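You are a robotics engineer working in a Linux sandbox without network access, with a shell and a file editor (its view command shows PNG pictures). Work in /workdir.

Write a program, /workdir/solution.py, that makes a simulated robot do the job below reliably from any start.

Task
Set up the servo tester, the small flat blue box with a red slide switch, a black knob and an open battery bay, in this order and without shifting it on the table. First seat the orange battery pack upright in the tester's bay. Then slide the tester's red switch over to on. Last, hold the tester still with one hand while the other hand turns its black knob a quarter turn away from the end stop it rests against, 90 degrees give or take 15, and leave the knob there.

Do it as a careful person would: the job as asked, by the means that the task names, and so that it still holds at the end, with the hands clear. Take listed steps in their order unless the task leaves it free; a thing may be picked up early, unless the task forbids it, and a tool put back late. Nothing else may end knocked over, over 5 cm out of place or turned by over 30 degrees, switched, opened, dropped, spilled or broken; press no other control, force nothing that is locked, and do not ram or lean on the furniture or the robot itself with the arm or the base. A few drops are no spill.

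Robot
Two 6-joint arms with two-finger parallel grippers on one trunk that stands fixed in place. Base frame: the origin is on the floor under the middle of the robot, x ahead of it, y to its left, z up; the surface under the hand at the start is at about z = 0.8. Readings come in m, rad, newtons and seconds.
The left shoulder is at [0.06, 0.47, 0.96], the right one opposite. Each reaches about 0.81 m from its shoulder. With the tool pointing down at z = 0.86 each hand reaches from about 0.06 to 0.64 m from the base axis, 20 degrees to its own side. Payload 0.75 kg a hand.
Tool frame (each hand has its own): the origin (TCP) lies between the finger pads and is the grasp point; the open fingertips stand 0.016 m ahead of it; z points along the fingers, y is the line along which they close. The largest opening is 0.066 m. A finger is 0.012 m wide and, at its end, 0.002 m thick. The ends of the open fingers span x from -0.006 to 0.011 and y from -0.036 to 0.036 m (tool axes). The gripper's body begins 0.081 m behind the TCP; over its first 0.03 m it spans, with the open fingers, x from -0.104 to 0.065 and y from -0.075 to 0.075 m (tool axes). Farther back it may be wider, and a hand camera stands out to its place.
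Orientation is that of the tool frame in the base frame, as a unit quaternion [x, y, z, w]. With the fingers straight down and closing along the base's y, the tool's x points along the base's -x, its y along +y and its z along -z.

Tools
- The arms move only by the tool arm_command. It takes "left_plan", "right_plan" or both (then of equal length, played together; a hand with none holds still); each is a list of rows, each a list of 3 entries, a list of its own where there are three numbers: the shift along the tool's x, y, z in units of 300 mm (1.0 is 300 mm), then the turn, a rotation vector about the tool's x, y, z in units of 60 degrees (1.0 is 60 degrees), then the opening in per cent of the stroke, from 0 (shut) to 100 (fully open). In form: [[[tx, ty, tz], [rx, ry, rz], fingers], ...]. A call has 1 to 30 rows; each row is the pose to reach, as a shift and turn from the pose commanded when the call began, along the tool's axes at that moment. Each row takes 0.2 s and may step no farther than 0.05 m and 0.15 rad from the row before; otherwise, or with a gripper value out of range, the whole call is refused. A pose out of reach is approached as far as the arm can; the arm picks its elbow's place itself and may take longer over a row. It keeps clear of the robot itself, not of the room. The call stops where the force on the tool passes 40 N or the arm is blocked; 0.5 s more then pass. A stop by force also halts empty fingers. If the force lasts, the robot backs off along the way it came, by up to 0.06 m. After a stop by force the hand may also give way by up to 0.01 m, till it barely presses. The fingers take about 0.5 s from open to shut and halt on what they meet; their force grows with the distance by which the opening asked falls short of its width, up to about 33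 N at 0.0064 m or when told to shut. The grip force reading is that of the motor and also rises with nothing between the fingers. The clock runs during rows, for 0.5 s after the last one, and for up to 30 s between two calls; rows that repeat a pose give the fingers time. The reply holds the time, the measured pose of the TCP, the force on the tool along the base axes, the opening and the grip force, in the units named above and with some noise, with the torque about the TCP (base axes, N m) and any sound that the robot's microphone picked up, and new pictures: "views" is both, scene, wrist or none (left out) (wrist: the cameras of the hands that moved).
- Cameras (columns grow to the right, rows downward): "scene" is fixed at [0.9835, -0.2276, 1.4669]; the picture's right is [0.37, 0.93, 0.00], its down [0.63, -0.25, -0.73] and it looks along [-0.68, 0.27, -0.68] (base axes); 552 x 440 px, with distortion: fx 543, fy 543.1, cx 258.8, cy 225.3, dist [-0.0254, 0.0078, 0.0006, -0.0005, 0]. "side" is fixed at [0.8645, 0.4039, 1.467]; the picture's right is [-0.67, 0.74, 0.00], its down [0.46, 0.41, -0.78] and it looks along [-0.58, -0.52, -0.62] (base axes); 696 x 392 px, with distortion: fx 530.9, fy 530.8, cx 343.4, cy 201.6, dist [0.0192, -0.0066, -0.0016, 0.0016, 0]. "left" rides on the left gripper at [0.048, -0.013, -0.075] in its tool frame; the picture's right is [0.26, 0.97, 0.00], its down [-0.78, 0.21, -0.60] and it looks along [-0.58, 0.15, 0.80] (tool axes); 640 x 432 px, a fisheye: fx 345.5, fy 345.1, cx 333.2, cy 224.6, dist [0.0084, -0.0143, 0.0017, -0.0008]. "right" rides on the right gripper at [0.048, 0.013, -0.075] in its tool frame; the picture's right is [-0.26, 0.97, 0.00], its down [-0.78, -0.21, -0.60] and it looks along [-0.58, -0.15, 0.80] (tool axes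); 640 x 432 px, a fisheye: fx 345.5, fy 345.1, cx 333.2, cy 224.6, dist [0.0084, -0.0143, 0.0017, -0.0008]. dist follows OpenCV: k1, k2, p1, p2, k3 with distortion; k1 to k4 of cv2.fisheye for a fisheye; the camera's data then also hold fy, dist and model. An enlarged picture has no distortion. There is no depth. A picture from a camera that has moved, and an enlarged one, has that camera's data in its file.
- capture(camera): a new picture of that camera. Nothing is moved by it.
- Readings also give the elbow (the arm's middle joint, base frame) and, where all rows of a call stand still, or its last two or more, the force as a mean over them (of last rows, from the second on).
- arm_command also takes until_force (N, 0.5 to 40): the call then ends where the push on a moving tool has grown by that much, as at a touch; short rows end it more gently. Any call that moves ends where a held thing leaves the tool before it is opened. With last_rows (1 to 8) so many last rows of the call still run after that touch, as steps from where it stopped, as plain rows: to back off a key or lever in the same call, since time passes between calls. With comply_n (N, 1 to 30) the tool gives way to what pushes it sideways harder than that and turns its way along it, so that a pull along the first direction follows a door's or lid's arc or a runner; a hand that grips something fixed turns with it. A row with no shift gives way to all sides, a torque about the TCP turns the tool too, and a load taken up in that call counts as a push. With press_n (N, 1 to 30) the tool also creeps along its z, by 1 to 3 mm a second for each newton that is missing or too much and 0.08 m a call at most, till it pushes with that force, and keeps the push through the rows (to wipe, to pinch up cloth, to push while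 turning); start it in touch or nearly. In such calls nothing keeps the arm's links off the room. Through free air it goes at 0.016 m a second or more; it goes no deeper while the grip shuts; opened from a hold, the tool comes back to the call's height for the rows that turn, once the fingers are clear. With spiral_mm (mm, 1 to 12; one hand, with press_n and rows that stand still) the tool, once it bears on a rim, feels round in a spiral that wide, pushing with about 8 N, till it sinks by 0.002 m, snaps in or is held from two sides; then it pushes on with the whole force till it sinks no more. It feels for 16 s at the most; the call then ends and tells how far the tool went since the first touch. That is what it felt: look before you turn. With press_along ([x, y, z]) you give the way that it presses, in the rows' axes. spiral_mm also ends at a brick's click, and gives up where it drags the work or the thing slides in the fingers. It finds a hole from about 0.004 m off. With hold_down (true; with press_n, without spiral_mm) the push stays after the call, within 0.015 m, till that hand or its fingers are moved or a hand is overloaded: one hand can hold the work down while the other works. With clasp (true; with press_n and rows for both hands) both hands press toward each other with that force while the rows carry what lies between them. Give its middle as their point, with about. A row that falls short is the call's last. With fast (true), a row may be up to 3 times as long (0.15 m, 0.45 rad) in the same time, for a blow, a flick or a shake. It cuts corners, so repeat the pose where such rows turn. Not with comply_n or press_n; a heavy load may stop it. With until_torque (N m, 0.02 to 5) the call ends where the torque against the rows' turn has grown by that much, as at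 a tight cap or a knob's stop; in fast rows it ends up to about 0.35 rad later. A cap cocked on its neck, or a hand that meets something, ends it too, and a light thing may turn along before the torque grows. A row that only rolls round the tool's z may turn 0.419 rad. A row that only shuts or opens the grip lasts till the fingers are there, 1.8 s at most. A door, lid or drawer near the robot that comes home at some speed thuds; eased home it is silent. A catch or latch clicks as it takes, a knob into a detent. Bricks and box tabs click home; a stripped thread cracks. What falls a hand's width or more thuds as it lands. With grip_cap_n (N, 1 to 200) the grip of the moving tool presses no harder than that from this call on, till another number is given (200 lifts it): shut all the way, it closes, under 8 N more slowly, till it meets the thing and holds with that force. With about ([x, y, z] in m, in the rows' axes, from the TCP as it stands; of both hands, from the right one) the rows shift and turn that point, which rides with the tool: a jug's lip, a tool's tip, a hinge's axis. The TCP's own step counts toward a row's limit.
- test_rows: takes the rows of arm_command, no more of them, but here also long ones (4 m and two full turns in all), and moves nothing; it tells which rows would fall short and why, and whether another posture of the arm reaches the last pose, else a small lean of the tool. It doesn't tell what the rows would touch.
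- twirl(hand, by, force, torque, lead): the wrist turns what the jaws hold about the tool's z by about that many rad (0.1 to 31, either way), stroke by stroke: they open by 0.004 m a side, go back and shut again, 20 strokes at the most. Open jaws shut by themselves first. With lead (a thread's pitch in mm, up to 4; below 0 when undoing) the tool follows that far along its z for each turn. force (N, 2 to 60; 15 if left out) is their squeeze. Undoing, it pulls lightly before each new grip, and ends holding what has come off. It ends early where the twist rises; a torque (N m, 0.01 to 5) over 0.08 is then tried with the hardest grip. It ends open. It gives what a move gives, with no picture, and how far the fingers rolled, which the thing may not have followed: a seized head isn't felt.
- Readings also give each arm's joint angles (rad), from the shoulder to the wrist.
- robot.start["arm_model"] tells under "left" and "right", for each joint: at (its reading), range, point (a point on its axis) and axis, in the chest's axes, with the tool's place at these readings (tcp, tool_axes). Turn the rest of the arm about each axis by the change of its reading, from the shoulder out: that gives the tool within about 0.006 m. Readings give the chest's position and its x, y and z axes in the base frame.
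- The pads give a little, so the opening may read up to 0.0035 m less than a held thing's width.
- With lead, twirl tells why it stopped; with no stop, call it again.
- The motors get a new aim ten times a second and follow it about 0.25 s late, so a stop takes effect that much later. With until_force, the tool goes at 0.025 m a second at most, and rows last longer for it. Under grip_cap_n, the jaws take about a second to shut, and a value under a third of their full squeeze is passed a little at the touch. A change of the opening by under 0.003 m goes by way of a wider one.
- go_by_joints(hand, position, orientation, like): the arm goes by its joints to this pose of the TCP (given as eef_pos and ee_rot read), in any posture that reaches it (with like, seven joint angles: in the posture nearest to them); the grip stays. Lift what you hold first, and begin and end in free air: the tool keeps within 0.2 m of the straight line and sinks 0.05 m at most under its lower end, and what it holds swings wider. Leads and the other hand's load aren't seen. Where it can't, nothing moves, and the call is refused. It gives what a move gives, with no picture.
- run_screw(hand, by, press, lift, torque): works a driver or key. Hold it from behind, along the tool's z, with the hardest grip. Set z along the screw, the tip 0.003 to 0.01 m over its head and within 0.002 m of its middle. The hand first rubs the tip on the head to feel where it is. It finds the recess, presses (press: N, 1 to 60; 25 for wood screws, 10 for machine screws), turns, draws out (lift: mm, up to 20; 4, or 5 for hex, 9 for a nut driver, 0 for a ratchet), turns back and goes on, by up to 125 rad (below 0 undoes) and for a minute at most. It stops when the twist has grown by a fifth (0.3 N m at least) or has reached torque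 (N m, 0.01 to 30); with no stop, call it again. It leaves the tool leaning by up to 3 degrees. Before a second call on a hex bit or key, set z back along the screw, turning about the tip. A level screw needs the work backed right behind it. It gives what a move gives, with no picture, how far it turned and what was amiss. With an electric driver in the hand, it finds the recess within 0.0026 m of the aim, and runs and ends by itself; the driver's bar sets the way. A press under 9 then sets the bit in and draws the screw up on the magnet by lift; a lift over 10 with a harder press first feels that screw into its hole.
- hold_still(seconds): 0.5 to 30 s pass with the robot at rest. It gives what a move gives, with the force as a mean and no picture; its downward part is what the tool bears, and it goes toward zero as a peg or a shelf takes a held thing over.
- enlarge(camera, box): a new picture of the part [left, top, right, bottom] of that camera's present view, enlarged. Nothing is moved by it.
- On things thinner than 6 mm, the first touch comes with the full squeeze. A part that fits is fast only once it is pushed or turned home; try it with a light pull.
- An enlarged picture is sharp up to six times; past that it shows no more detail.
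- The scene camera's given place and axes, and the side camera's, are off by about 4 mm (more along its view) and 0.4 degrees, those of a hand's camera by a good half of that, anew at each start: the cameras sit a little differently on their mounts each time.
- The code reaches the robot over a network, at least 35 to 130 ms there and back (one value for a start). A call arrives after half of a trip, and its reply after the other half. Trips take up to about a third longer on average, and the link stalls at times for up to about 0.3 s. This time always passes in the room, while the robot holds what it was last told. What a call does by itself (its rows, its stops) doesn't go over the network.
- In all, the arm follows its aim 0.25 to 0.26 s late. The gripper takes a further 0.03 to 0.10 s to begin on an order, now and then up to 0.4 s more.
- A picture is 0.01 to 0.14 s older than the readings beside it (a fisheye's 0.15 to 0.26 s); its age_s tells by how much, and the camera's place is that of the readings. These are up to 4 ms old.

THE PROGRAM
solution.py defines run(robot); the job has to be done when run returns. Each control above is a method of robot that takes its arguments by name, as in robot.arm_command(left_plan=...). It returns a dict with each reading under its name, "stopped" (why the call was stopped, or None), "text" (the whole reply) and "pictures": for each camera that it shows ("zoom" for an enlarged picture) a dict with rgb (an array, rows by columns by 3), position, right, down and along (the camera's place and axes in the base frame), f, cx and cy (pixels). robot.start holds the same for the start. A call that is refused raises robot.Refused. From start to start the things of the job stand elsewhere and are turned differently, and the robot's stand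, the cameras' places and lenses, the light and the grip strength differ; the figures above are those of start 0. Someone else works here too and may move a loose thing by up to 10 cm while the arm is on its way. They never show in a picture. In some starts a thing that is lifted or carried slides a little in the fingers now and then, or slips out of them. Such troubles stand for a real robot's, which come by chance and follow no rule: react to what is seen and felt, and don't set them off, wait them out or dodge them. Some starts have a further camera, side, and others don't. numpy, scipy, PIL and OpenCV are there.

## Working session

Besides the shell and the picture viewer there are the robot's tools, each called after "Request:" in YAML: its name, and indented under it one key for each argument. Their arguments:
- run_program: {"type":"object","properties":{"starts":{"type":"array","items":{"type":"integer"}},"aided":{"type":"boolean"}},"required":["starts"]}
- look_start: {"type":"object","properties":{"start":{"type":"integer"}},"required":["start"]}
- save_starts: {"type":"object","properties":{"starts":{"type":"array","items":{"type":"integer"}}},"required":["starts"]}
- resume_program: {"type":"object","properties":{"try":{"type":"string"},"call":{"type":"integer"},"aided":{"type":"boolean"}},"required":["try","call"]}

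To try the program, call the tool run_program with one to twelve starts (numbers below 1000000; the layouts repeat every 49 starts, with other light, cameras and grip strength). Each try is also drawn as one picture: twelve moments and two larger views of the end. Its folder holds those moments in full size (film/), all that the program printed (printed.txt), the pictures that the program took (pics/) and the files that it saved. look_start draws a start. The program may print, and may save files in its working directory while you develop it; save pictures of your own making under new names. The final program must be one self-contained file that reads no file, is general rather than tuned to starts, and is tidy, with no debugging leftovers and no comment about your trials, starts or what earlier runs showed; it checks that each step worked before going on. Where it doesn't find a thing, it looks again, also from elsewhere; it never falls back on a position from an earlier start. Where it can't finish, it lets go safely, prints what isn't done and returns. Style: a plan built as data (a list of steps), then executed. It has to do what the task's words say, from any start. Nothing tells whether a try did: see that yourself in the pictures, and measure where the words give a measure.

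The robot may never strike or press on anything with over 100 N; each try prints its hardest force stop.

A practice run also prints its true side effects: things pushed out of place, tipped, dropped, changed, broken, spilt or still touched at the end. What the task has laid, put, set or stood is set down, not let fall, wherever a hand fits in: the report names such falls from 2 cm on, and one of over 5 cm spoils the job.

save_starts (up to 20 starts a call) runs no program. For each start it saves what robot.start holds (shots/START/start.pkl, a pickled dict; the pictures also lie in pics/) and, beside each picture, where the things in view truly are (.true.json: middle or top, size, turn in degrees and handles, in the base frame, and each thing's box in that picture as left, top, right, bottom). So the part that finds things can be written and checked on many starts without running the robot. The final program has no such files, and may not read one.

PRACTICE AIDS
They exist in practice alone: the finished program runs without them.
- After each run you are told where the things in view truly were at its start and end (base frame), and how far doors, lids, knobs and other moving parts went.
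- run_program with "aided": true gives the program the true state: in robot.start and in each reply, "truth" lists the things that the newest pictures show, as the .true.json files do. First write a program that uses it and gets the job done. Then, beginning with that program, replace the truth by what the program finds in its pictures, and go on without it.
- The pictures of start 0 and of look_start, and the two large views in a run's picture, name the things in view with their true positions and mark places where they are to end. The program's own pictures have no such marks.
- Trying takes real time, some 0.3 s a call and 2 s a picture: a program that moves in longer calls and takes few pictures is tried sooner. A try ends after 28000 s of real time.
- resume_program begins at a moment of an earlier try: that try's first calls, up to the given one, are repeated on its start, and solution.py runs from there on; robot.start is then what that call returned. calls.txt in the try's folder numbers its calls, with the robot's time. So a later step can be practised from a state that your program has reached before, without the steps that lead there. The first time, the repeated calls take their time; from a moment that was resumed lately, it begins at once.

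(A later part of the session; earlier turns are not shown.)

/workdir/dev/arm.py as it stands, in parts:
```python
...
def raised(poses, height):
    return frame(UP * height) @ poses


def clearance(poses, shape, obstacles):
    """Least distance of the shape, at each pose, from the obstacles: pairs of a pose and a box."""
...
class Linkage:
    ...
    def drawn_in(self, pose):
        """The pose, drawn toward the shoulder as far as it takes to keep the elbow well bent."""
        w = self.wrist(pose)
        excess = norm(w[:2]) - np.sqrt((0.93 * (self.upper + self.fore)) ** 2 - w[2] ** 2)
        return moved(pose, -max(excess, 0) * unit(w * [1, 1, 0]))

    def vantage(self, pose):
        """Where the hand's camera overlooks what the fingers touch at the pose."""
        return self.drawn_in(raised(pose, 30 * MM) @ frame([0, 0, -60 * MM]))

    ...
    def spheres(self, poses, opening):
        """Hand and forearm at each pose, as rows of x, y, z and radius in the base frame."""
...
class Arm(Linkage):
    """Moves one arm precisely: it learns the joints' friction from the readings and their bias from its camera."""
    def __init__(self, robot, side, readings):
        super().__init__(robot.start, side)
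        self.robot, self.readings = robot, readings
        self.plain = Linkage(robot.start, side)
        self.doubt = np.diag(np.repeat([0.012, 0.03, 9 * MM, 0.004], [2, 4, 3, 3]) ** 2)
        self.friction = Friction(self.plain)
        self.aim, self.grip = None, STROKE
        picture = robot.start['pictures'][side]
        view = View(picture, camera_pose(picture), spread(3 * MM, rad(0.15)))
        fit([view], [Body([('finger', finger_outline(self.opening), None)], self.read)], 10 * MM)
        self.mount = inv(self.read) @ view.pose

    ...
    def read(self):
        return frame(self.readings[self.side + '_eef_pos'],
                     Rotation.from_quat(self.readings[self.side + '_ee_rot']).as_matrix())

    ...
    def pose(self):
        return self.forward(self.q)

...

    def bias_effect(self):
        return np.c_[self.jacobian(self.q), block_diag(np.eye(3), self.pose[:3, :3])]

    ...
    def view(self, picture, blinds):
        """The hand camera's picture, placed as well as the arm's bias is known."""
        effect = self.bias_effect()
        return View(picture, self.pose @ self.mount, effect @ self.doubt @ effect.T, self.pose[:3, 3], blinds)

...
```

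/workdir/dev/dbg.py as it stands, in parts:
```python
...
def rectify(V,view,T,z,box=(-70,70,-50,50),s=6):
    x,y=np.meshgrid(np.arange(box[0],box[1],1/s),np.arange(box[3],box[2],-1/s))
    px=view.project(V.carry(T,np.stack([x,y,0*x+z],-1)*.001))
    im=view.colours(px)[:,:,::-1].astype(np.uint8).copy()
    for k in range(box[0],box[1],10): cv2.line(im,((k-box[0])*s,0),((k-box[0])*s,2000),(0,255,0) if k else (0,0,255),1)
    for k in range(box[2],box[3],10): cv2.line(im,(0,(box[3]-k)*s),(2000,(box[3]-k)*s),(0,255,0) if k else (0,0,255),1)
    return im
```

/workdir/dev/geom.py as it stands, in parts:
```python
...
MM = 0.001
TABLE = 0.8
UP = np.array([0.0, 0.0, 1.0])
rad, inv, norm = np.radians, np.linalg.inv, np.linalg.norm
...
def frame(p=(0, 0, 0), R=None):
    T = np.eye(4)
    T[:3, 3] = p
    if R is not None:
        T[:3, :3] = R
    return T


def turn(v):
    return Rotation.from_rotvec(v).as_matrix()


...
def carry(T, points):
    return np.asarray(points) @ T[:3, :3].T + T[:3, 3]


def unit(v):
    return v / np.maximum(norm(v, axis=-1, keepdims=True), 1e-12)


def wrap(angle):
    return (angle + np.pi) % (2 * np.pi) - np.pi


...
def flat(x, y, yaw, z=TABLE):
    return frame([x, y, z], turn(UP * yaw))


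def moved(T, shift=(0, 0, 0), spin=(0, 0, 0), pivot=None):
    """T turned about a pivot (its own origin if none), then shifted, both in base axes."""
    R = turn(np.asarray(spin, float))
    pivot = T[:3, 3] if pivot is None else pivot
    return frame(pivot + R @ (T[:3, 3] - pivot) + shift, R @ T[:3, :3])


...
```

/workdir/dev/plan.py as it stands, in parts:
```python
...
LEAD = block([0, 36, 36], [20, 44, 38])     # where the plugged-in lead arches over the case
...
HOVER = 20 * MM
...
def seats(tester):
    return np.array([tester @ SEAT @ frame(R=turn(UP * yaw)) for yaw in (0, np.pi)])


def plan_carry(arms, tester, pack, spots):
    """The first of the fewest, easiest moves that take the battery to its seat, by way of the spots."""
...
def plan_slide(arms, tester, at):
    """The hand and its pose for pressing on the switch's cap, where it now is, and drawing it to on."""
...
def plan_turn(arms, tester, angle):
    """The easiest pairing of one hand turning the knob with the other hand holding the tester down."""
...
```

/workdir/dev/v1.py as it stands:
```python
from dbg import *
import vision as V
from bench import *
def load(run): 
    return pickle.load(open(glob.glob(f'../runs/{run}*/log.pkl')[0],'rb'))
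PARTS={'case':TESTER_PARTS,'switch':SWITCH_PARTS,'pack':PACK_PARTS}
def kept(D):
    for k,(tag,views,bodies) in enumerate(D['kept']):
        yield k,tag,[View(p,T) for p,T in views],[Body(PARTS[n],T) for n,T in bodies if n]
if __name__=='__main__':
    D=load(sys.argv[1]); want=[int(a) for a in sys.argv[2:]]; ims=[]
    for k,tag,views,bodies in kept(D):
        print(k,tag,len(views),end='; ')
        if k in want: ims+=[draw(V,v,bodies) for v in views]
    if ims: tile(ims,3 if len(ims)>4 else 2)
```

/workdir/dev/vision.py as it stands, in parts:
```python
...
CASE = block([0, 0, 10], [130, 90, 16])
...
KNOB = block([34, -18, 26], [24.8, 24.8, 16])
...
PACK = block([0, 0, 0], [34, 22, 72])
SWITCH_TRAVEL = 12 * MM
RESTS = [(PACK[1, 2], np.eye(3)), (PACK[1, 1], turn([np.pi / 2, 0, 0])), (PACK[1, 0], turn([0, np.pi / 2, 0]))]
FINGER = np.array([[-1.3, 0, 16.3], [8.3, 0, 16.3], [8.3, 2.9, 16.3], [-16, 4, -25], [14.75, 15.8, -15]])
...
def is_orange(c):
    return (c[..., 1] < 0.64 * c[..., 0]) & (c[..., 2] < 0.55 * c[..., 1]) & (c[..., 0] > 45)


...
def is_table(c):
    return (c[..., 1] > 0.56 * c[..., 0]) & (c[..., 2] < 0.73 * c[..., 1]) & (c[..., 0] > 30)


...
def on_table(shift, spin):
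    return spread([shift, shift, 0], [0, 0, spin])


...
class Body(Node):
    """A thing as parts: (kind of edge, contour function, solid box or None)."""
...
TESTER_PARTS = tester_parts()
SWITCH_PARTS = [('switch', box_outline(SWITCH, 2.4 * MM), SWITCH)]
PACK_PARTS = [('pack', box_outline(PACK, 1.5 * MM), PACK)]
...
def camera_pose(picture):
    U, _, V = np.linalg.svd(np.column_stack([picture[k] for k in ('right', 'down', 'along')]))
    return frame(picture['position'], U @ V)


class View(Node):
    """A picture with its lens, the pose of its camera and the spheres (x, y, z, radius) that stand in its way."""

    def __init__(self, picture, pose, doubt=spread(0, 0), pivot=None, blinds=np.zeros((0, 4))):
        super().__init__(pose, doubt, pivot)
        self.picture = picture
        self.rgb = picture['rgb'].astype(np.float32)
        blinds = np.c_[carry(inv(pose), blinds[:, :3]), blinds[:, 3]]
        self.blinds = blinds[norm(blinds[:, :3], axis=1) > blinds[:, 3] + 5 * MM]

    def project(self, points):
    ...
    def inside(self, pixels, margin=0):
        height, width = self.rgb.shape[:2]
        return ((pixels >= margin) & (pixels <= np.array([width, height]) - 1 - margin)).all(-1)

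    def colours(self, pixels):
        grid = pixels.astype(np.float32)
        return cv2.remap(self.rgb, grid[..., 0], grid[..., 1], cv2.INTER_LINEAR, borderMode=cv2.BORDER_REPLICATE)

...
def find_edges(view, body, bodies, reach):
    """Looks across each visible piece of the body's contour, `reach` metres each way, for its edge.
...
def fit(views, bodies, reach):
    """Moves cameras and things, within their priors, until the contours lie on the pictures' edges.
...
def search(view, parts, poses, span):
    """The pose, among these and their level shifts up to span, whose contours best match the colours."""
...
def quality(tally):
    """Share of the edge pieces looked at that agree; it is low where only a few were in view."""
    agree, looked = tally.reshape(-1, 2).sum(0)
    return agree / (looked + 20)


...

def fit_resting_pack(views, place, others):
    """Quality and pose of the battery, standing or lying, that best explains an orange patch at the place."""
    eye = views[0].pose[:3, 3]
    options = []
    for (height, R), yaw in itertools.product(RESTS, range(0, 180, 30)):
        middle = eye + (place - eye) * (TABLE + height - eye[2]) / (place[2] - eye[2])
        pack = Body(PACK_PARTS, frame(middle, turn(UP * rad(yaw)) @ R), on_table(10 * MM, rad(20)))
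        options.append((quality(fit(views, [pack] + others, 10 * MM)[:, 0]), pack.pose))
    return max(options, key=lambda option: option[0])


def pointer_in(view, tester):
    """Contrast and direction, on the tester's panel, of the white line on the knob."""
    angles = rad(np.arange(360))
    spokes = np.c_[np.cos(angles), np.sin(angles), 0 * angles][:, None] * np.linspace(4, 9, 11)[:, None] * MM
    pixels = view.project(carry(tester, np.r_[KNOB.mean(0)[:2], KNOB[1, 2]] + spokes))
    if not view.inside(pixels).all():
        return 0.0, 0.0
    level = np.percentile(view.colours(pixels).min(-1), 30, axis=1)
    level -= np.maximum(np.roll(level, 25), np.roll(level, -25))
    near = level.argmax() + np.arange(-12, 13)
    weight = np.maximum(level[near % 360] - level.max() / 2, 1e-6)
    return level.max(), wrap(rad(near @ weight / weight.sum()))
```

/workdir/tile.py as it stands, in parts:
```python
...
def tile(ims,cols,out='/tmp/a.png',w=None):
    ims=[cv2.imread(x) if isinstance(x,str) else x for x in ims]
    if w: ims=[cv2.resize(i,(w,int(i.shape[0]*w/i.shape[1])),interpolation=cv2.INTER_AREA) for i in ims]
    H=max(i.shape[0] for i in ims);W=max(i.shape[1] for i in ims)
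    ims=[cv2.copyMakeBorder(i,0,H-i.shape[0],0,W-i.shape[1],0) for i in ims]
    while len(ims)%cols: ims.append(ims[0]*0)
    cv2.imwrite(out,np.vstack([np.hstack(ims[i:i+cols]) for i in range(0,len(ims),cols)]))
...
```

View /tmp/a.png

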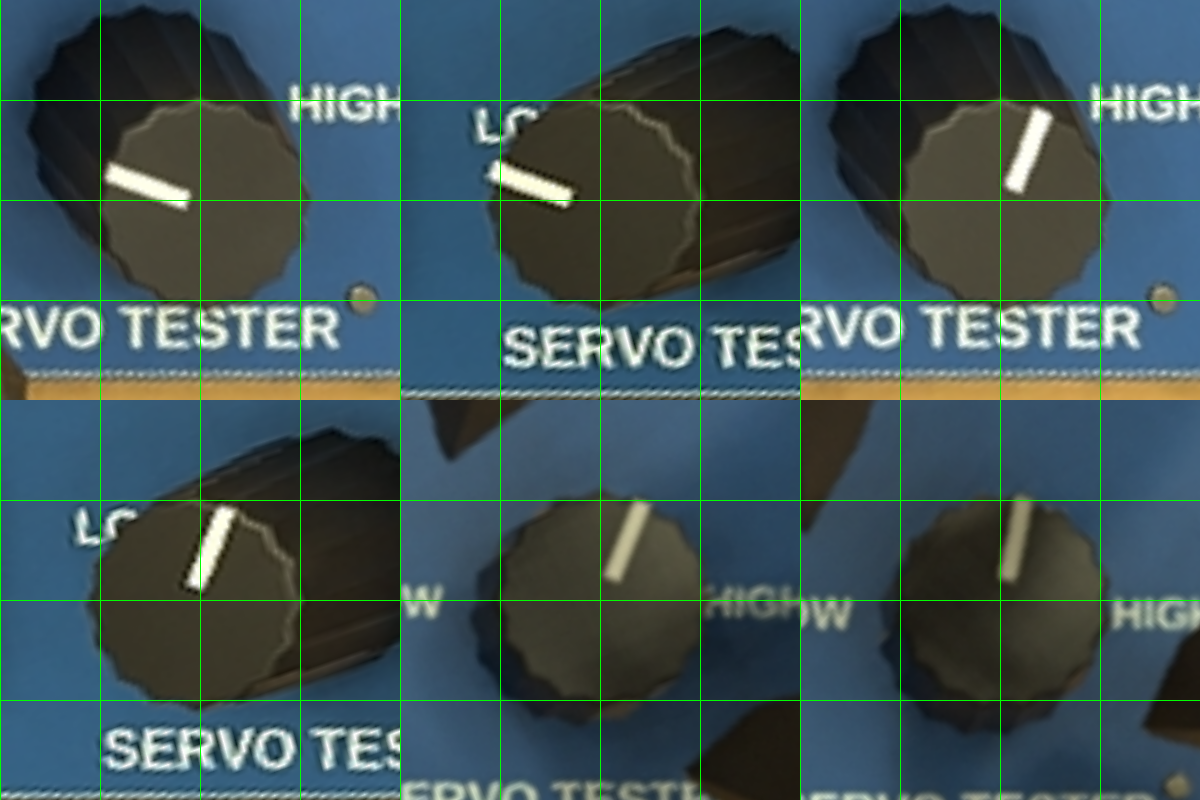

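```bash
cd /workdir/dev; python3 - <<'E'
s=open('vision.py').read()
a=s.index("def pointer_in")
s=s[:a]+'''def pointer_in(view, tester):
    """Direction, on the tester's panel, of the white line on the knob; None if it is not in view."""
    along, across = np.linspace(3.5, 8.5, 11) * MM, np.linspace(-2.5, 2.5, 21) * MM
    strip = np.array([[(r, w, 0) for w in across] for r in along])
    angles = rad(np.arange(0, 360, 3))
    points = carry(tester, POINTER + np.array([strip @ turn(UP * angle).T for angle in angles]))
    pixels = view.project(points)
    level = view.colours(pixels.reshape(len(angles), -1, 2)).min(-1).reshape(points.shape[:3])
    k = np.percentile(level[:, :, 9:12].mean(2), 20, axis=1).argmax()
    weight = np.maximum(level[k] - (level[k].max() + np.median(level)) / 2, 0)
    if weight.max(1).min() < 10 or not view.inside(pixels[k]).all():
        return None
    return wrap(angles[k] + np.arctan(np.polyfit(along, weight @ across / weight.sum(1), 1)[0]))
'''
s=s.replace("SWITCH_TRAVEL = 12 * MM\n","POINTER = np.r_[KNOB.mean(0)[:2], 35.3 * MM]\nSWITCH_TRAVEL = 12 * MM\n")
open('vision.py','w').write(s)
E
cat > /tmp/x.py <<'E'
import sys; sys.path.insert(0,'/workdir/dev')
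from v1 import *
D=load('008')
K=list(kept(D)); 
seated=[k for k in K if k[1]=='seated'][0]; T0=[b for b in seated[3] if b.parts is TESTER_PARTS][0].pose
T1=K[-1][3][0].pose
f=lambda a:None if a is None else round(float(np.degrees(a)),1)
print([f(pointer_in(v,T0)) for v in seated[2]])
z=[r['pictures']['zoom'] for n,kw,r in D['log'] if n=='enlarge' and kw['box'][2]!=500]
print([f(pointer_in(View(p,seated[2][int(p['position'][1]>0)].pose),T1)) for p in z[-22:]])
print([f(pointer_in(k[2][0],k[3][0].pose)) for k in K if k[1]=='sight'])
ims=[k[2][0].picture['rgb'][:,:,::-1] for k in K[1:4]]+[p['rgb'][:,:,::-1] for p in (z[2],z[4],seated[2][0].picture)]
tile([np.ascontiguousarray(i) for i in ims],3)
E
python3 /tmp/x.py
```

```text
[160.1, 159.9]
[None, None, None, None, None, None, None, None, None, None, None, None, None, None, None, None, None, None, None, None, None, None]
[159.1, None, None, None, 160.1, 158.1, 162.8, None, 160.2, 159.7, 70.5, 81.0, 67.4, 78.8, 67.7, 78.4, 67.7, 78.3, 67.7]
```

View /tmp/a.png

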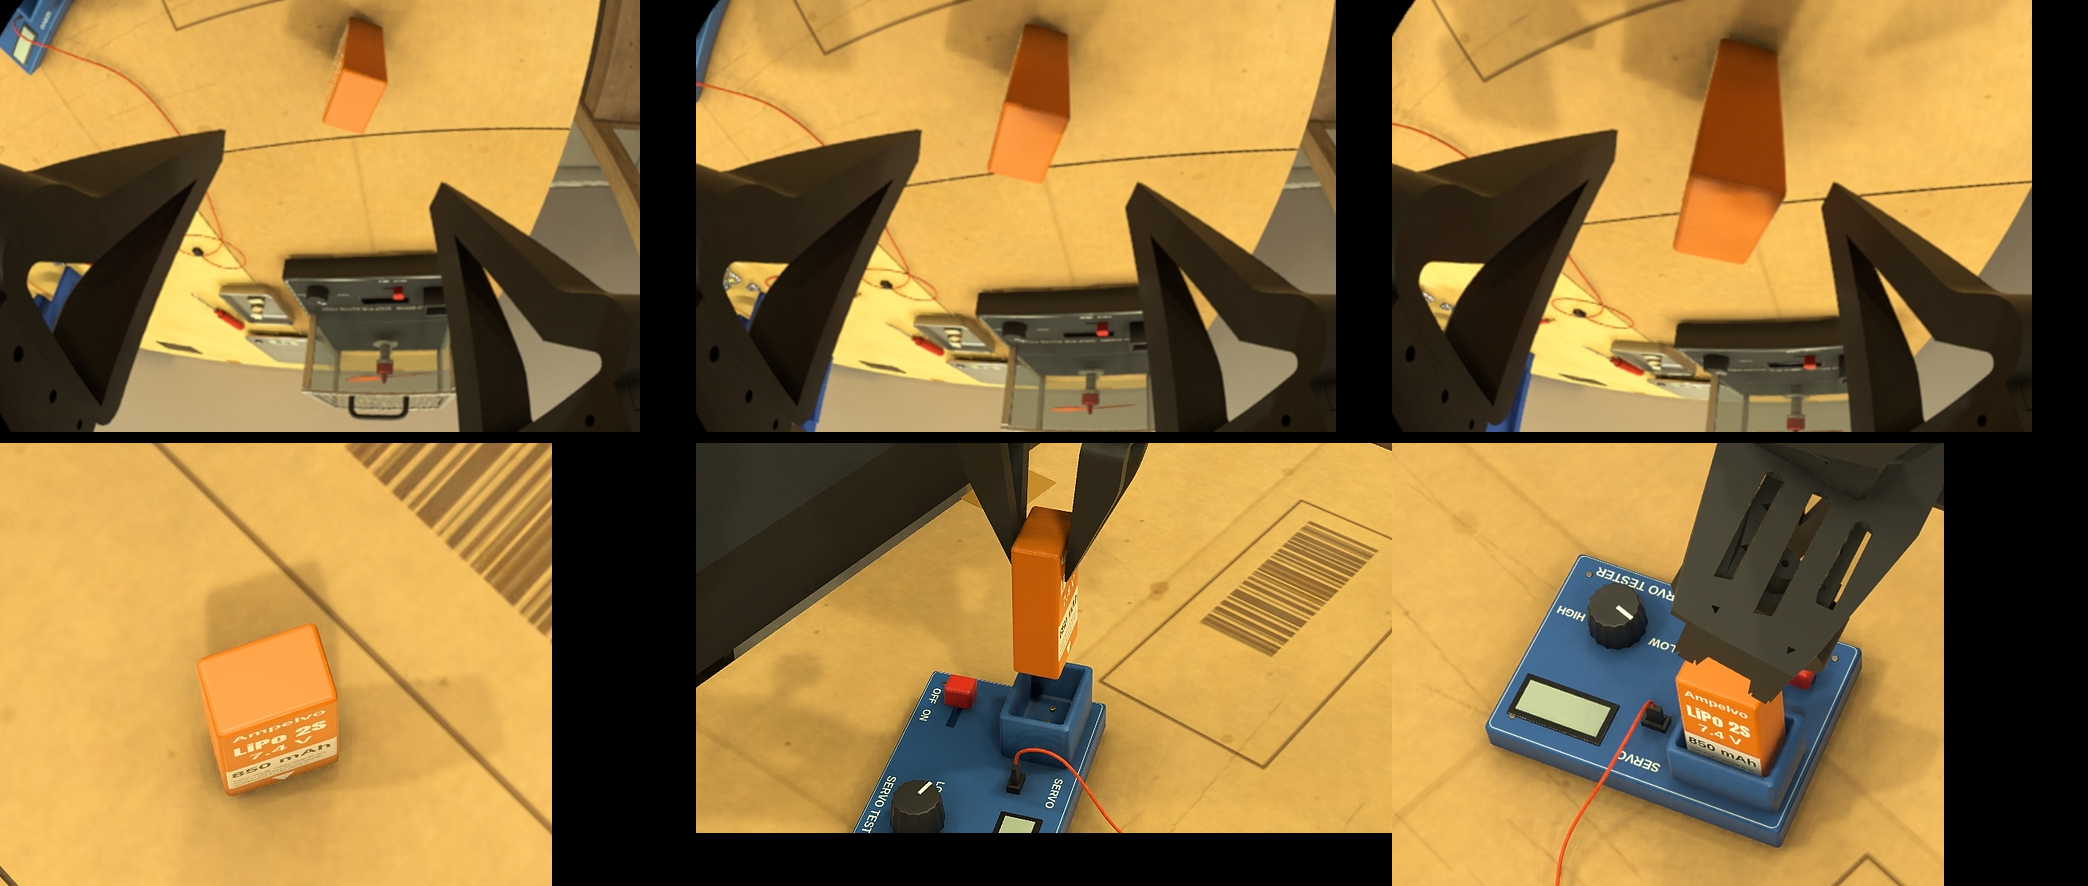

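```bash
cd /workdir/dev; cat > /tmp/x.py <<'E'
import sys; sys.path.insert(0,'/workdir/dev')
from v1 import *
L=json.load(open('../layouts.json')); print(L['0'])
for s in range(40):
    st=pickle.load(open(f'../shots/{s}/start.pkl','rb')); l=L[str(s)]; out=[]
    for n in('scene','side','left','right'):
        if n not in st['pictures']: continue
        p=st['pictures'][n]; v=View(p,camera_pose(p)); c=v.rgb.reshape(-1,3)
        t=c[(c[:,0]>120)&(c[:,2]<.7*c[:,1])]; m=np.median(t,0) if len(t) else np.ones(3)
        o='%s T(%3.0f %.2f %.2f)'%(n[:2],m[0],np.median(t[:,1]/t[:,0]),np.median(t[:,2]/t[:,1]))
        if n in('scene','side'):
            px=v.project(np.array([[*l['b'][:2],.872]]))
            if v.inside(px,8).all():
                x,y=px[0].astype(int); w=cv2.blur(v.rgb[y-9:y+10,x-9:x+10],(3,3)).reshape(-1,3); w=w[(w[:,0]>60)&(w[:,1]/w[:,0]<np.median(t[:,1]/t[:,0])-.04)]
                if len(w): w=w[np.argsort(-w[:,0])[:40]]; o+=' P(%3.0f %.2f %.2f)'%(np.median(w[:,0]),np.median(w[:,1]/w[:,0]),np.median(w[:,2]/w[:,1]))
        out.append(o)
    print(s,' | '.join(out))
E
python3 /tmp/x.py
```

```text
{'b': [0.489, 0.146, -95.0], 't': [0.59, -0.045, 14.0], 'l': [0.2736, 0.0968, 1.0993], 'r': [0.3143, -0.1627, 1.052], 'lq': [0.0, 1.0, 0.006, -0.003], 'rq': [-0.001, 1.0, -0.005, -0.004]}
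0 sc T(201 0.76 0.48) P(229 0.56 0.25) | si T(212 0.78 0.48) P(248 0.59 0.37) | le T(254 0.79 0.49) | ri T(204 0.78 0.48)
1 sc T(247 0.78 0.50) P(255 0.64 0.40) | si T(225 0.78 0.50) P(245 0.61 0.39) | le T(221 0.78 0.49) | ri T(212 0.78 0.49)
2 sc T(188 0.76 0.47) P(208 0.52 0.19) | si T(190 0.78 0.46) P(203 0.54 0.16) | le T(204 0.77 0.48) | ri T(198 0.78 0.47)
3 sc T(194 0.77 0.49) P(225 0.54 0.16) | si T(205 0.75 0.47) P(237 0.55 0.29) | le T(210 0.77 0.49) | ri T(194 0.79 0.49)
4 sc T(235 0.78 0.53) P(255 0.62 0.46) | si T(224 0.75 0.51) P(248 0.63 0.51) | le T(241 0.78 0.53) | ri T(224 0.77 0.51)
5 sc T(203 0.75 0.48) P(222 0.52 0.26) | si T(215 0.75 0.47) P(235 0.55 0.38) | le T(214 0.75 0.48) | ri T(226 0.83 0.53)
6 sc T(210 0.78 0.49) P(233 0.55 0.23) | si T(198 0.76 0.50) P(213 0.53 0.19) | le T(234 0.79 0.51) | ri T(191 0.74 0.47)
7 sc T(206 0.74 0.49) P(244 0.54 0.33) | si T(192 0.77 0.50) P(220 0.52 0.14) | le T(197 0.75 0.49) | ri T(197 0.74 0.48)
8 sc T(235 0.78 0.50) P(255 0.63 0.45) | si T(226 0.78 0.48) P(254 0.60 0.34) | le T(237 0.78 0.50) | ri T(227 0.80 0.50)
9 sc T(199 0.76 0.48) P(233 0.54 0.28) | si T(202 0.77 0.49) P(237 0.54 0.17) | le T(194 0.75 0.47) | ri T(211 0.73 0.47)
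10 sc T(228 0.81 0.49) P(246 0.67 0.50) | si T(220 0.74 0.48) P(253 0.54 0.26) | le T(249 0.76 0.49) | ri T(248 0.80 0.50)
11 sc T(201 0.76 0.48) P(244 0.55 0.29) | si T(197 0.74 0.47) P(236 0.51 0.15) | le T(194 0.75 0.48) | ri T(180 0.77 0.47)
12 sc T(199 0.73 0.49) P(238 0.54 0.38) | si T(220 0.76 0.49) P(248 0.54 0.32) | le T(208 0.74 0.50) | ri T(204 0.70 0.46)
13 sc T(201 0.75 0.47) P(229 0.50 0.10) | si T(192 0.79 0.47) P(217 0.52 0.13) | le T(192 0.77 0.48) | ri T(172 0.78 0.48)
14 sc T(199 0.76 0.48) P(232 0.53 0.18) | si T(196 0.74 0.46) P(223 0.52 0.26) | le T(204 0.77 0.49) | ri T(225 0.72 0.48)
15 sc T(214 0.78 0.49) P(255 0.59 0.35) | si T(194 0.75 0.48) P(221 0.52 0.19) | le T(200 0.71 0.46) | ri T(199 0.78 0.49)
16 sc T(215 0.76 0.50) P(232 0.52 0.16) | si T(239 0.75 0.49) P(254 0.52 0.15) | le T(230 0.75 0.50) | ri T(220 0.76 0.50)
17 sc T(201 0.78 0.48) P(237 0.58 0.34) | si T(204 0.77 0.48) P(233 0.53 0.17) | le T(244 0.81 0.51) | ri T(197 0.76 0.48)
18 sc T(187 0.77 0.51) P(196 0.51 0.15) | si T(213 0.75 0.50) P(219 0.51 0.24) | le T(184 0.72 0.48) | ri T(205 0.75 0.50)
19 sc T(206 0.74 0.50) P(235 0.50 0.19) | si T(211 0.74 0.48) P(234 0.52 0.30) | le T(175 0.77 0.47) | ri T(189 0.75 0.48)
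20 sc T(220 0.74 0.48) P(254 0.57 0.38) | si T(206 0.75 0.49) P(231 0.54 0.25) | le T(235 0.76 0.50) | ri T(208 0.78 0.50)
21 sc T(198 0.75 0.47) P(217 0.50 0.08) | si T(202 0.77 0.47) P(234 0.55 0.31) | le T(192 0.76 0.48) | ri T(222 0.74 0.47)
22 sc T(200 0.75 0.48) P(245 0.54 0.30) | si T(211 0.77 0.48) P(252 0.54 0.23) | le T(180 0.73 0.45) | ri T(212 0.71 0.44)
23 sc T(201 0.76 0.48) P(239 0.52 0.10) | si T(201 0.76 0.48) P(227 0.53 0.20) | le T(192 0.73 0.47) | ri T(231 0.76 0.49)
24 sc T(206 0.79 0.49) P(235 0.54 0.20) | si T(206 0.78 0.49) P(239 0.57 0.33) | le T(219 0.75 0.48) | ri T(195 0.81 0.50)
25 sc T(211 0.77 0.50) P(244 0.63 0.48) | si T(220 0.75 0.47) P(247 0.58 0.37) | le T(189 0.77 0.50) | ri T(212 0.74 0.49)
26 sc T(237 0.75 0.50) P(255 0.62 0.47) | si T(241 0.75 0.51) P(255 0.58 0.30) | le T(244 0.74 0.50) | ri T(242 0.76 0.50)
27 sc T(205 0.80 0.53) P(242 0.60 0.37) | si T(203 0.81 0.52) P(242 0.60 0.32) | le T(230 0.79 0.66) | ri T(214 0.81 0.52)
28 sc T(166 0.80 0.51) P(195 0.59 0.39) | si T(190 0.76 0.51) P(219 0.52 0.19) | le T(227 0.76 0.50) | ri T(183 0.74 0.48)
29 sc T(200 0.77 0.52) P(237 0.56 0.33) | si T(208 0.78 0.52) P(239 0.54 0.16) | le T(209 0.71 0.47) | ri T(187 0.75 0.51)
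30 sc T(203 0.84 0.51) P(221 0.63 0.34) | si T(225 0.78 0.50) P(237 0.58 0.33) | le T(252 0.79 0.50) | ri T(224 0.78 0.49)
31 sc T(239 0.77 0.49) P(255 0.63 0.42) | si T(201 0.75 0.48) P(232 0.52 0.13) | le T(214 0.72 0.47) | ri T(193 0.75 0.47)
32 sc T(222 0.79 0.52) P(242 0.58 0.28) | si T(250 0.79 0.50) P(255 0.65 0.41) | le T(199 0.75 0.49) | ri T(255 0.90 0.52)
33 sc T(165 0.77 0.46) P(192 0.56 0.31) | si T(190 0.76 0.49) P(235 0.58 0.39) | le T(197 0.78 0.61) | ri T(214 0.72 0.46)
34 sc T(208 0.76 0.48) P(242 0.59 0.41) | si T(211 0.73 0.46) P(247 0.53 0.28) | le T(238 0.75 0.49) | ri T(187 0.77 0.48)
35 sc T(193 0.74 0.49) P(218 0.49 0.18) | si T(188 0.75 0.49) P(215 0.50 0.15) | le T(203 0.75 0.50) | ri T(190 0.77 0.50)
36 sc T(199 0.75 0.47) P(221 0.50 0.10) | si T(178 0.78 0.50) P(197 0.55 0.27) | le T(238 0.75 0.49) | ri T(213 0.75 0.49)
37 sc T(242 0.74 0.49) P(254 0.53 0.18) | si T(203 0.75 0.49) P(242 0.50 0.17) | le T(209 0.76 0.49) | ri T(221 0.75 0.49)
38 sc T(196 0.76 0.50) P(231 0.56 0.32) | si T(193 0.74 0.48) P(233 0.55 0.34) | le T(216 0.81 0.65) | ri T(227 0.73 0.49)
39 sc T(200 0.77 0.51) P(229 0.58 0.40) | si T(231 0.72 0.48) P(255 0.61 0.47) | le T(229 0.73 0.49) | ri T(200 0.79 0.50)
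```

```bash
cd /workdir/dev; cat > /tmp/x.py <<'E'
import sys; sys.path.insert(0,'/workdir/dev')
from v1 import *
ims=[]
for run in('008','007'):
    D=load(run); K=list(kept(D))
    for k,tag,views,bodies in K:
        if tag=='track':
            P=bodies[0].pose; v=views[2]
            for s in(1,-1):
                F=P@frame([0,s*.011,0],np.array([[-s,0,0],[0,0,s],[0,1,0.]]))
                if carry(inv(F),v.pose[:3,3])[2]>0: ims.append(rectify(V,v,F,0,(-20,20,-40,40),8))
D=load('008'); z=[r['pictures']['zoom'] for n,kw,r in D['log'] if n=='enlarge'][2]
K=list(kept(D)); cam=[k for k in K if k[1]=='seated'][0][2][0].pose; v=View(z,cam)
sc,P=fit_resting_pack([v],np.array([.5,.16,.835]),[]); print(sc)
for s in(1,-1):
    F=P@frame([0,s*.011,0],np.array([[-s,0,0],[0,0,s],[0,1,0.]]))
    if carry(inv(F),v.pose[:3,3])[2]>0: ims.append(rectify(V,v,F,0,(-20,20,-40,40),8))
tile(ims,5)
E
python3 /tmp/x.py
```

```text
0.6836734693877551
```

View /tmp/a.png

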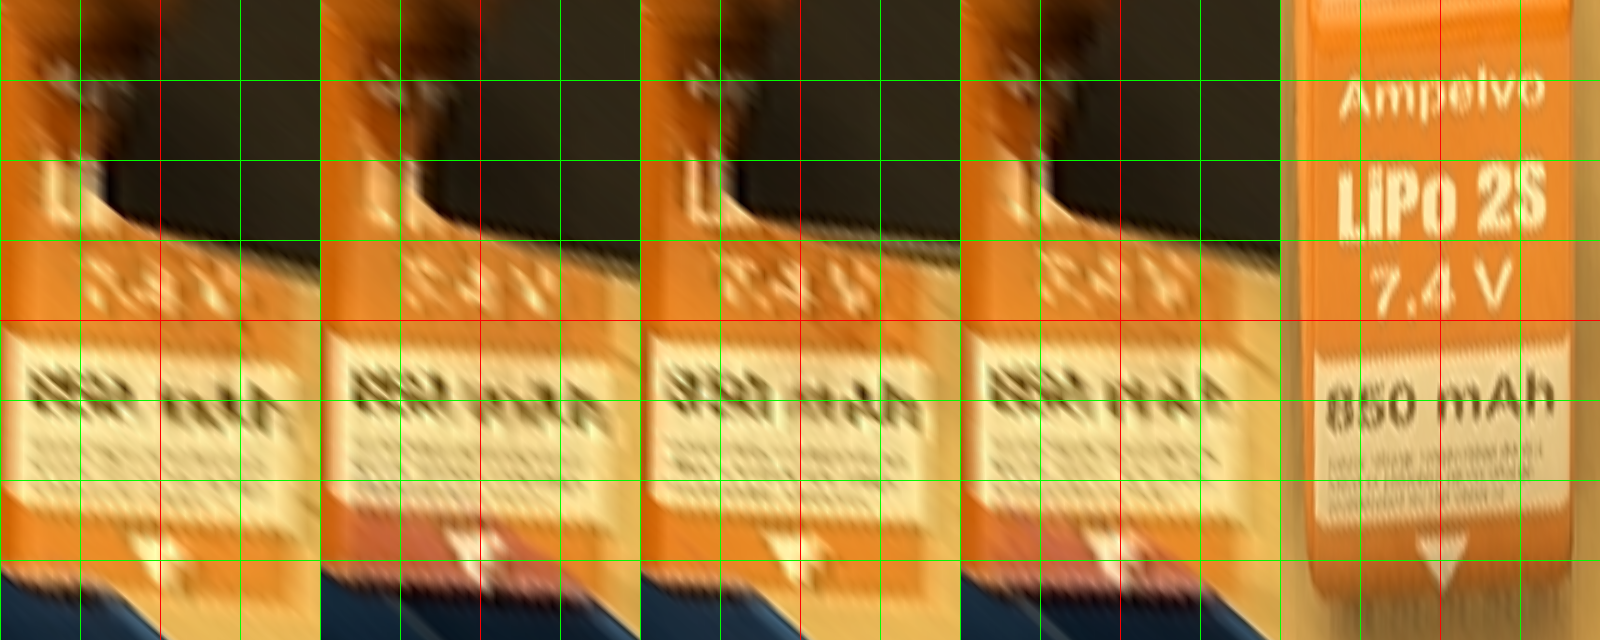

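```bash
cd /workdir/dev; cat > t_vant.py <<'E'
from v1 import *
import plan,time
plan.note=lambda *a:None
L=json.load(open('../layouts.json'))
class R: pass
r=R(); r.start=pickle.load(open('../shots/0/start.pkl','rb')); arms=[Arm(r,s,dict(r.start)) for s in('left','right')]
def seen(arm,pose,opening,T,pack,tgt=0):
    v=View(r.start['pictures'][arm.side],pose@arm.mount,blinds=arm.spheres(pose,opening)); b=[Body(TESTER_PARTS,T),Body(PACK_PARTS,pack)]
    return find_edges(v,b[tgt],b,.0012)[1]
for s in (sys.argv[1:] or L):
    l=L[s]; T=flat(*l['t'][:2],rad(l['t'][2])); P=flat(*l['b'][:2],rad(l['b'][2]),.836); S=seats(T)[0]
    st=pickle.load(open(f'../shots/{s}/start.pkl','rb')); v=View(st['pictures']['scene'],camera_pose(st['pictures']['scene']))
    def margin(p):
        for d in np.arange(0,.3,.01):
            if not v.inside(v.project(p+d*np.array([[np.cos(a),np.sin(a),0] for a in np.arange(0,6.28,.3)]))).all(): return d
        return .3
    o='%2s side%d marg %.2f %.2f |'%(s,'side' in st['pictures'],margin(T[:3,3]),margin(P[:3,3]))
    spots=np.array([flat(x,y,0) for x in(.36,.42,.48) for y in(-.06,0,.06,.12)]); spots=spots[clearance(spots,np.zeros((1,4)),[(T,CASE),(T,LEAD)])>.06,:2,3]
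    tl=lambda X:np.degrees(np.arccos(-X[2,2]))
    for k in range(3):
        m,ts=plan_carry(arms,T,P,spots); a=m.arm
        o+=' pick %s t%2.0f %d/%d'%(a.side[0],tl(P@m.grasp),seen(a,a.vantage(P@m.grasp),.066,T,P,1),seen(a,P@m.grasp,.066,T,P,1))
        if ts: o+=' seat t%2.0f %d'%(tl(m.goal@m.grasp),seen(a,a.vantage(m.goal@m.grasp),.066,T,P)); break
        P=m.goal
    a,p=plan_slide(arms,T,0); o+=' | slide t%2.0f %d/%d'%(tl(p),seen(a,a.vantage(p),0,T,S),seen(a,raised(p,HOVER),0,T,S))
    t=plan_turn(arms,T,rad(-90)); o+=' | hold t%2.0f %d/%d'%(tl(t.hold),seen(t.holder,t.holder.vantage(t.hold),0,T,S),seen(t.holder,raised(t.hold,HOVER),0,T,S))
    o+=' | knob t%2.0f %d/%d stroke %.0f'%(tl(t.start),seen(t.arm,t.arm.vantage(t.start),.035,T,S),seen(t.arm,raised(t.start,HOVER),.035,T,S),np.degrees(t.stroke))
    print(o,flush=True)
E
python3 t_vant.py
```

```text
 0 side1 marg 0.12 0.29 | pick l t54 78/78 seat t54 242 | slide t30 243/146 | hold t60 197/209 | knob t48 216/177 stroke -30
 1 side1 marg 0.13 0.30 | pick l t36 57/76 seat t36 81 | slide t48 62/76 | hold t40 76/77 | knob t37 156/149 stroke -90
 2 side1 marg 0.12 0.13 | pick l t 6 78/78 pick r t 6 78/78 seat t 6 324 | slide t10 187/154 | hold t60 291/285 | knob t 8 269/230 stroke -45
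 3 side1 marg 0.12 0.11 | pick l t42 51/75 seat t42 25 | slide t20 90/100 | hold t54 243/275 | knob t12 295/215 stroke -90
 4 side1 marg 0.17 0.06 | pick l t36 46/76 seat t36 81 | slide t30 199/143 | hold t30 177/146 | knob t28 244/221 stroke -45
 5 side1 marg 0.30 0.12 | pick l t18 78/78 seat t18 332 | slide t20 213/164 | hold t30 217/171 | knob t36 245/227 stroke -45
 6 side1 marg 0.13 0.04 | pick l t12 78/78 seat t12 316 | slide t20 204/149 | hold t40 266/191 | knob t24 310/300 stroke -90
 7 side1 marg 0.18 0.05 | pick l tnan 78/78 pick r t24 71/78 seat t24 84 | slide t20 236/246 | hold t48 282/232 | knob t12 326/286 stroke -90
 8 side1 marg 0.29 0.05 | pick l t18 78/78 seat t18 290 | slide t10 329/248 | hold t40 213/163 | knob t24 308/301 stroke -90
 9 side1 marg 0.25 0.23 | pick l t42 78/78 seat t42 366 | slide t10 320/236 | hold t40 175/125 | knob t20 315/298 stroke -90
10 side1 marg 0.16 0.06 | pick l t 0 78/78 pick r t24 71/78 seat t24 304 | slide t20 212/168 | hold t60 192/169 | knob t32 268/229 stroke -45
11 side1 marg 0.20 0.07 | pick l t 6 78/78 pick r t30 63/78 seat t30 152 | slide t48 179/100 | hold t60 298/289 | knob t16 267/204 stroke -45
12 side1 marg 0.14 0.03 | pick l t12 78/78 seat t12 160 | slide t10 303/298 | hold t48 276/221 | knob t24 307/235 stroke -90
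13 side1 marg 0.13 0.16 | pick l tnan 78/78 pick r t24 76/78 seat t24 185 | slide t30 188/110 | hold t60 266/238 | knob t 9 271/184 stroke -45
14 side1 marg 0.14 0.30 | pick l t30 63/78 seat t30 229 | slide t20 203/130 | hold t40 198/155 | knob t40 297/289 stroke -45
15 side1 marg 0.29 0.23 | pick l t 6 78/78 pick r t18 78/78 seat t18 226 | slide t60 195/97 | hold t48 93/84 | knob t40 263/227 stroke -45
16 side1 marg 0.11 0.30 | pick l t30 63/78 seat t30 229 | slide t10 331/254 | hold t40 203/121 | knob t24 301/296 stroke -90
17 side1 marg 0.15 0.09 | pick r t36 57/76 seat t36 258 | slide t20 216/115 | hold t60 153/154 | knob t 9 223/181 stroke -90
18 side1 marg 0.13 0.25 | pick l t24 70/78 seat t24 281 | slide t30 319/234 | hold t54 170/169 | knob t40 237/229 stroke -45
19 side1 marg 0.09 0.24 | pick l t30 63/78 seat t30 93 | slide t40 67/76 | hold t48 77/78 | knob t29 235/226 stroke -90
20 side1 marg 0.13 0.19 | pick r t30 63/78 seat t30 188 | slide t20 235/245 | hold t54 274/259 | knob t12 295/214 stroke -90
21 side1 marg 0.11 0.30 | pick l t30 63/78 seat t30 229 | slide t30 239/137 | hold t40 198/142 | knob t32 308/276 stroke -45
22 side1 marg 0.13 0.06 | pick l t18 78/78 seat t18 290 | slide t20 204/124 | hold t40 140/149 | knob t40 273/264 stroke -45
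23 side1 marg 0.13 0.30 | pick l t48 48/69 seat t48 20 | slide t30 252/251 | hold t40 238/252 | knob t48 297/311 stroke -45
24 side1 marg 0.14 0.30 | pick l t54 46/53 seat t54 16 | slide t40 224/219 | hold t54 268/274 | knob t29 267/242 stroke -90
25 side1 marg 0.22 0.05 | pick l t36 57/76 seat t36 219 | slide t10 323/236 | hold t30 292/200 | knob t18 228/187 stroke -90
26 side1 marg 0.06 0.19 | pick l t18 78/78 seat t18 332 | slide t30 272/179 | hold t30 209/178 | knob t44 230/230 stroke -45
27 side1 marg 0.21 0.19 | pick l t24 70/78 pick r t12 78/78 seat t12 107 | slide t20 98/114 | hold t54 242/244 | knob t 8 291/209 stroke -90
28 side1 marg 0.21 0.15 | pick r t36 57/78 seat t36 143 | slide t20 202/175 | hold t54 289/276 | knob t24 313/191 stroke -15
29 side1 marg 0.18 0.15 | pick r t24 76/78 seat t24 185 | slide t20 170/132 | hold t54 287/225 | knob t 4 267/187 stroke -45
30 side1 marg 0.11 0.30 | pick l t30 32/78 seat t30 363 | slide t20 219/233 | hold t48 242/188 | knob t16 298/223 stroke -90
31 side1 marg 0.08 0.08 | pick l t12 78/78 seat t12 316 | slide t20 199/144 | hold t40 131/136 | knob t48 225/239 stroke -45
32 side1 marg 0.11 0.30 | pick r t48 78/78 seat t48 332 | slide t60 155/134 | hold t40 78/79 | knob t45 146/154 stroke -45
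33 side1 marg 0.30 0.30 | pick l t18 78/78 seat t18 290 | slide t20 235/245 | hold t40 204/168 | knob t24 301/296 stroke -90
34 side1 marg 0.16 0.21 | pick l t18 78/78 seat t18 332 | slide t10 331/265 | hold t40 218/178 | knob t28 267/260 stroke -45
35 side1 marg 0.23 0.04 | pick l t 6 78/78 pick r t 6 78/78 seat t 6 366 | slide t10 187/157 | hold t60 289/275 | knob t 4 250/203 stroke -90
36 side1 marg 0.12 0.30 | pick r t30 63/78 seat t30 188 | slide t10 324/234 | hold t54 207/193 | knob t18 308/240 stroke -90
37 side1 marg 0.16 0.30 | pick l t48 78/78 seat t48 368 | slide t30 275/181 | hold t60 173/196 | knob t37 225/197 stroke -30
38 side1 marg 0.30 0.13 | pick l t 6 78/78 pick r t 6 78/78 seat t 6 117 | slide t20 91/101 | hold t48 259/262 | knob t 8 267/190 stroke -90
39 side1 marg 0.20 0.10 | pick r t30 63/78 seat t30 152 | slide t10 180/169 | hold t54 316/281 | knob t 4 257/188 stroke -45/workdir/dev/t_vant.py:19: RuntimeWarning: invalid value encountered in arccos
  tl=lambda X:np.degrees(np.arccos(-X[2,2]))
```

```bash
cd /workdir/dev; python3 - <<'E'
s=open('vision.py').read()
s=s.replace("return (c[..., 1] < 0.64 * c[..., 0]) & (c[..., 2] < 0.55 * c[..., 1]) & (c[..., 0] > 45)","return (c[..., 1] < 0.68 * c[..., 0]) & (c[..., 2] < 0.58 * c[..., 1]) & (c[..., 0] > 45)")
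s=s.replace('''class View(Node):''','''def balanced(rgb):
    """The picture with its colour cast evened out, going by the table top that fills much of it."""
    rgb = rgb.astype(np.float32)
    sample = rgb[::6, ::6].reshape(-1, 3)
    sample = sample[is_table(sample) & (sample[:, 0] > 120) & (sample[:, 1] > 0.66 * sample[:, 0])]
    if len(sample) > 200:
        rgb[..., 1] *= np.clip(0.77 / np.median(sample[:, 1] / sample[:, 0]), 0.9, 1.08)
    return rgb


class View(Node):''')
s=s.replace("self.rgb = picture['rgb'].astype(np.float32)","self.rgb = balanced(picture['rgb'])")
a=s.index("def fit_resting_pack"); b=s.index("def pointer_in")
s=s[:a]+'''def fit_resting_pack(view, place, others):
    """Quality and pose of the battery, standing or lying, that best explains an orange patch at the place."""
    eye = view.pose[:3, 3]
    options = [(0.0, None)]
    for height, R in RESTS:
        middle = eye + (place - eye) * (TABLE + height - eye[2]) / (place[2] - eye[2])
        for yaws in np.split(np.arange(0, 180, 10), 3):
            rough = search(view, PACK_PARTS, [frame(middle, turn(UP * rad(yaw)) @ R) for yaw in yaws], 21 * MM)[1]
            if rough is not None:
                pack = Body(PACK_PARTS, rough, on_table(10 * MM, rad(20)))
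                options.append((quality(fit([view], [pack] + others, 6 * MM)[:, 0]), pack.pose))
    return max(options, key=lambda option: option[0])


def foot_down(views, pack):
    """The battery's pose, turned end over end if its white label shows that its foot is at the other end."""
    patch = np.array([(x, 11, z) for x in np.linspace(-11, 11, 8) for z in np.linspace(6, 22, 8)]) * MM
    evidence = 0.0
    for view, side in itertools.product(views, (1, -1)):
        facing = side * unit(carry(inv(pack), view.pose[:3, 3]) - [0, side * PACK[1, 1], 0])[1]
        top, foot = (is_orange(view.colours(view.project(carry(pack, patch * [1, side, end]))[None])).mean()
                     for end in (1, -1))
        evidence += max(facing, 0) * (top - foot)
    return pack if evidence >= 0 else pack @ frame(R=turn([0, np.pi, 0]))


def switch_in(views, tester, others):
    """How far the switch has slid from off; None if it is not in view."""
    options = [(5, None)]
    for slid in np.linspace(0, SWITCH_TRAVEL, 4):
        switch = Body(SWITCH_PARTS, tester @ frame([slid, 0, 0]), on_table(2 * MM, 0))
        agree = fit(views, [switch] + others, 4 * MM)[:, 0, 0].sum()
        if tester[:3, 0] @ switch.doubt[:3, :3] @ tester[:3, 0] < (0.7 * MM) ** 2:
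            options.append((agree, np.clip((inv(tester) @ switch.pose)[0, 3], 0, SWITCH_TRAVEL)))
    return max(options, key=lambda option: option[0])[1]


'''+s[b:]
open('vision.py','w').write(s)

s=open('arm.py').read()
s=s.replace('''        return self.drawn_in(raised(pose, 30 * MM) @ frame([0, 0, -60 * MM]))''','''        return self.drawn_in(moved(pose, UP * 30 * MM - pose[:3, 2] * [120, 120, 60] * MM))''')
s=s.replace('''        self.doubt = np.diag(np.repeat([0.012, 0.03, 9 * MM, 0.004], [2, 4, 3, 3]) ** 2)
''','''        self.forget()
''')
s=s.replace('''    def bias_effect(self):''','''    def forget(self):
        self.bias = np.zeros(12)
        self.doubt = np.diag(np.repeat([0.012, 0.03, 9 * MM, 0.004], [2, 4, 3, 3]) ** 2)

    def bias_effect(self):''')
open('arm.py','w').write(s)
s=open('t_vant.py').read()
s=s.replace("a.vantage(m.goal@m.grasp)","a.vantage(raised(m.goal@m.grasp,-.045))").replace("np.arccos(-X[2,2])","np.arccos(min(1,-X[2,2]))")
open('t_vant.py','w').write(s)
E
python3 t_vant.py | cut -c1-3,26-
```

```text
 0  pick l t54 78/78 seat t54 307 | slide t30 203/146 | hold t60 267/209 | knob t48 246/177 stroke -30
 1  pick l t36 78/76 seat t36 213 | slide t48 117/76 | hold t40 98/77 | knob t37 273/149 stroke -90
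 2  pick l t 6 78/78 pick r t 6 78/78 seat t 6 298 | slide t10 194/154 | hold t60 294/285 | knob t 8 273/230 stroke -45
 3  pick l t42 78/75 seat t42 234 | slide t20 131/100 | hold t54 274/275 | knob t12 284/215 stroke -90
 4  pick l t36 77/76 seat t36 213 | slide t30 166/143 | hold t30 224/146 | knob t28 305/221 stroke -45
 5  pick l t18 78/78 seat t18 336 | slide t20 179/164 | hold t30 229/171 | knob t36 321/227 stroke -45
 6  pick l t12 78/78 seat t12 311 | slide t20 177/149 | hold t40 256/191 | knob t24 342/300 stroke -90
 7  pick l t 0 78/78 pick r t24 78/78 seat t24 137 | slide t20 289/246 | hold t48 267/232 | knob t12 319/286 stroke -90
 8  pick l t18 78/78 seat t18 294 | slide t10 305/248 | hold t40 270/163 | knob t24 341/301 stroke -90
 9  pick l t42 78/78 seat t42 223 | slide t10 304/236 | hold t40 225/125 | knob t20 321/298 stroke -90
10  pick l t 0 78/78 pick r t24 78/78 seat t24 346 | slide t20 181/168 | hold t60 188/169 | knob t32 316/229 stroke -45
11  pick l t 6 78/78 pick r t30 78/78 seat t30 309 | slide t48 186/100 | hold t60 280/273 | knob t16 291/204 stroke -45
12  pick l t12 78/78 seat t12 211 | slide t10 320/298 | hold t48 268/221 | knob t24 294/235 stroke -90
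13  pick l t 0 78/78 pick r t24 78/78 seat t24 306 | slide t30 201/110 | hold t60 317/238 | knob t 9 277/184 stroke -45
14  pick l t30 78/78 seat t30 294 | slide t20 160/130 | hold t40 189/155 | knob t40 322/289 stroke -45
15  pick l t 6 78/78 pick r t18 78/78 seat t18 302 | slide t60 271/97 | hold t48 91/84 | knob t40 326/227 stroke -45
16  pick l t30 78/78 seat t30 294 | slide t10 305/254 | hold t40 267/121 | knob t24 345/296 stroke -90
17  pick r t36 78/76 seat t36 332 | slide t20 175/115 | hold t60 191/154 | knob t 9 226/181 stroke -90
18  pick l t24 78/78 seat t24 281 | slide t30 293/234 | hold t54 146/169 | knob t40 328/229 stroke -45
19  pick l t30 78/78 seat t30 198 | slide t40 116/76 | hold t48 95/78 | knob t29 312/226 stroke -90
20  pick r t30 78/78 seat t30 307 | slide t20 287/245 | hold t54 269/259 | knob t12 287/214 stroke -90
21  pick l t30 78/78 seat t30 294 | slide t30 194/137 | hold t40 186/142 | knob t32 324/276 stroke -45
22  pick l t18 78/78 seat t18 294 | slide t20 155/124 | hold t40 187/149 | knob t40 315/264 stroke -45
23  pick l t48 78/69 seat t48 237 | slide t30 334/251 | hold t40 299/252 | knob t48 349/311 stroke -45
24  pick l t54 71/53 seat t54 223 | slide t40 332/219 | hold t54 273/274 | knob t29 333/242 stroke -90
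25  pick l t36 78/76 seat t36 302 | slide t10 307/236 | hold t30 276/200 | knob t18 216/187 stroke -90
26  pick l t18 78/78 seat t18 336 | slide t30 200/179 | hold t30 230/178 | knob t44 305/230 stroke -45
27  pick l t24 78/78 pick r t12 78/78 seat t12 129 | slide t20 153/114 | hold t54 278/244 | knob t 8 280/209 stroke -90
28  pick r t36 78/78 seat t36 310 | slide t20 201/175 | hold t54 294/276 | knob t24 263/191 stroke -15
29  pick r t24 78/78 seat t24 306 | slide t20 170/132 | hold t54 312/225 | knob t 4 270/187 stroke -45
30  pick l t30 32/78 seat t30 186 | slide t20 273/233 | hold t48 236/188 | knob t16 288/223 stroke -90
31  pick l t12 78/78 seat t12 311 | slide t20 169/144 | hold t40 173/136 | knob t48 311/239 stroke -45
32  pick r t48 78/78 seat t48 205 | slide t60 152/134 | hold t40 100/79 | knob t45 262/154 stroke -45
33  pick l t18 78/78 seat t18 294 | slide t20 289/245 | hold t40 204/168 | knob t24 345/296 stroke -90
34  pick l t18 78/78 seat t18 336 | slide t10 316/265 | hold t40 230/178 | knob t28 312/260 stroke -45
35  pick l t 6 78/78 pick r t 6 78/78 seat t 6 368 | slide t10 195/157 | hold t54 290/238 | knob t 4 252/203 stroke -90
36  pick r t30 78/78 seat t30 307 | slide t10 308/234 | hold t54 224/193 | knob t18 309/240 stroke -90
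37  pick l t48 78/78 seat t48 255 | slide t30 202/181 | hold t60 247/196 | knob t37 269/197 stroke -30
38  pick l t 6 78/78 pick r t 6 78/78 seat t 6 122 | slide t20 134/101 | hold t48 281/262 | knob t 8 274/190 stroke -90
39  pick r t30 78/78 seat t30 309 | slide t10 179/169 | hold t54 311/281 | knob t 4 263/188 stroke -45
```

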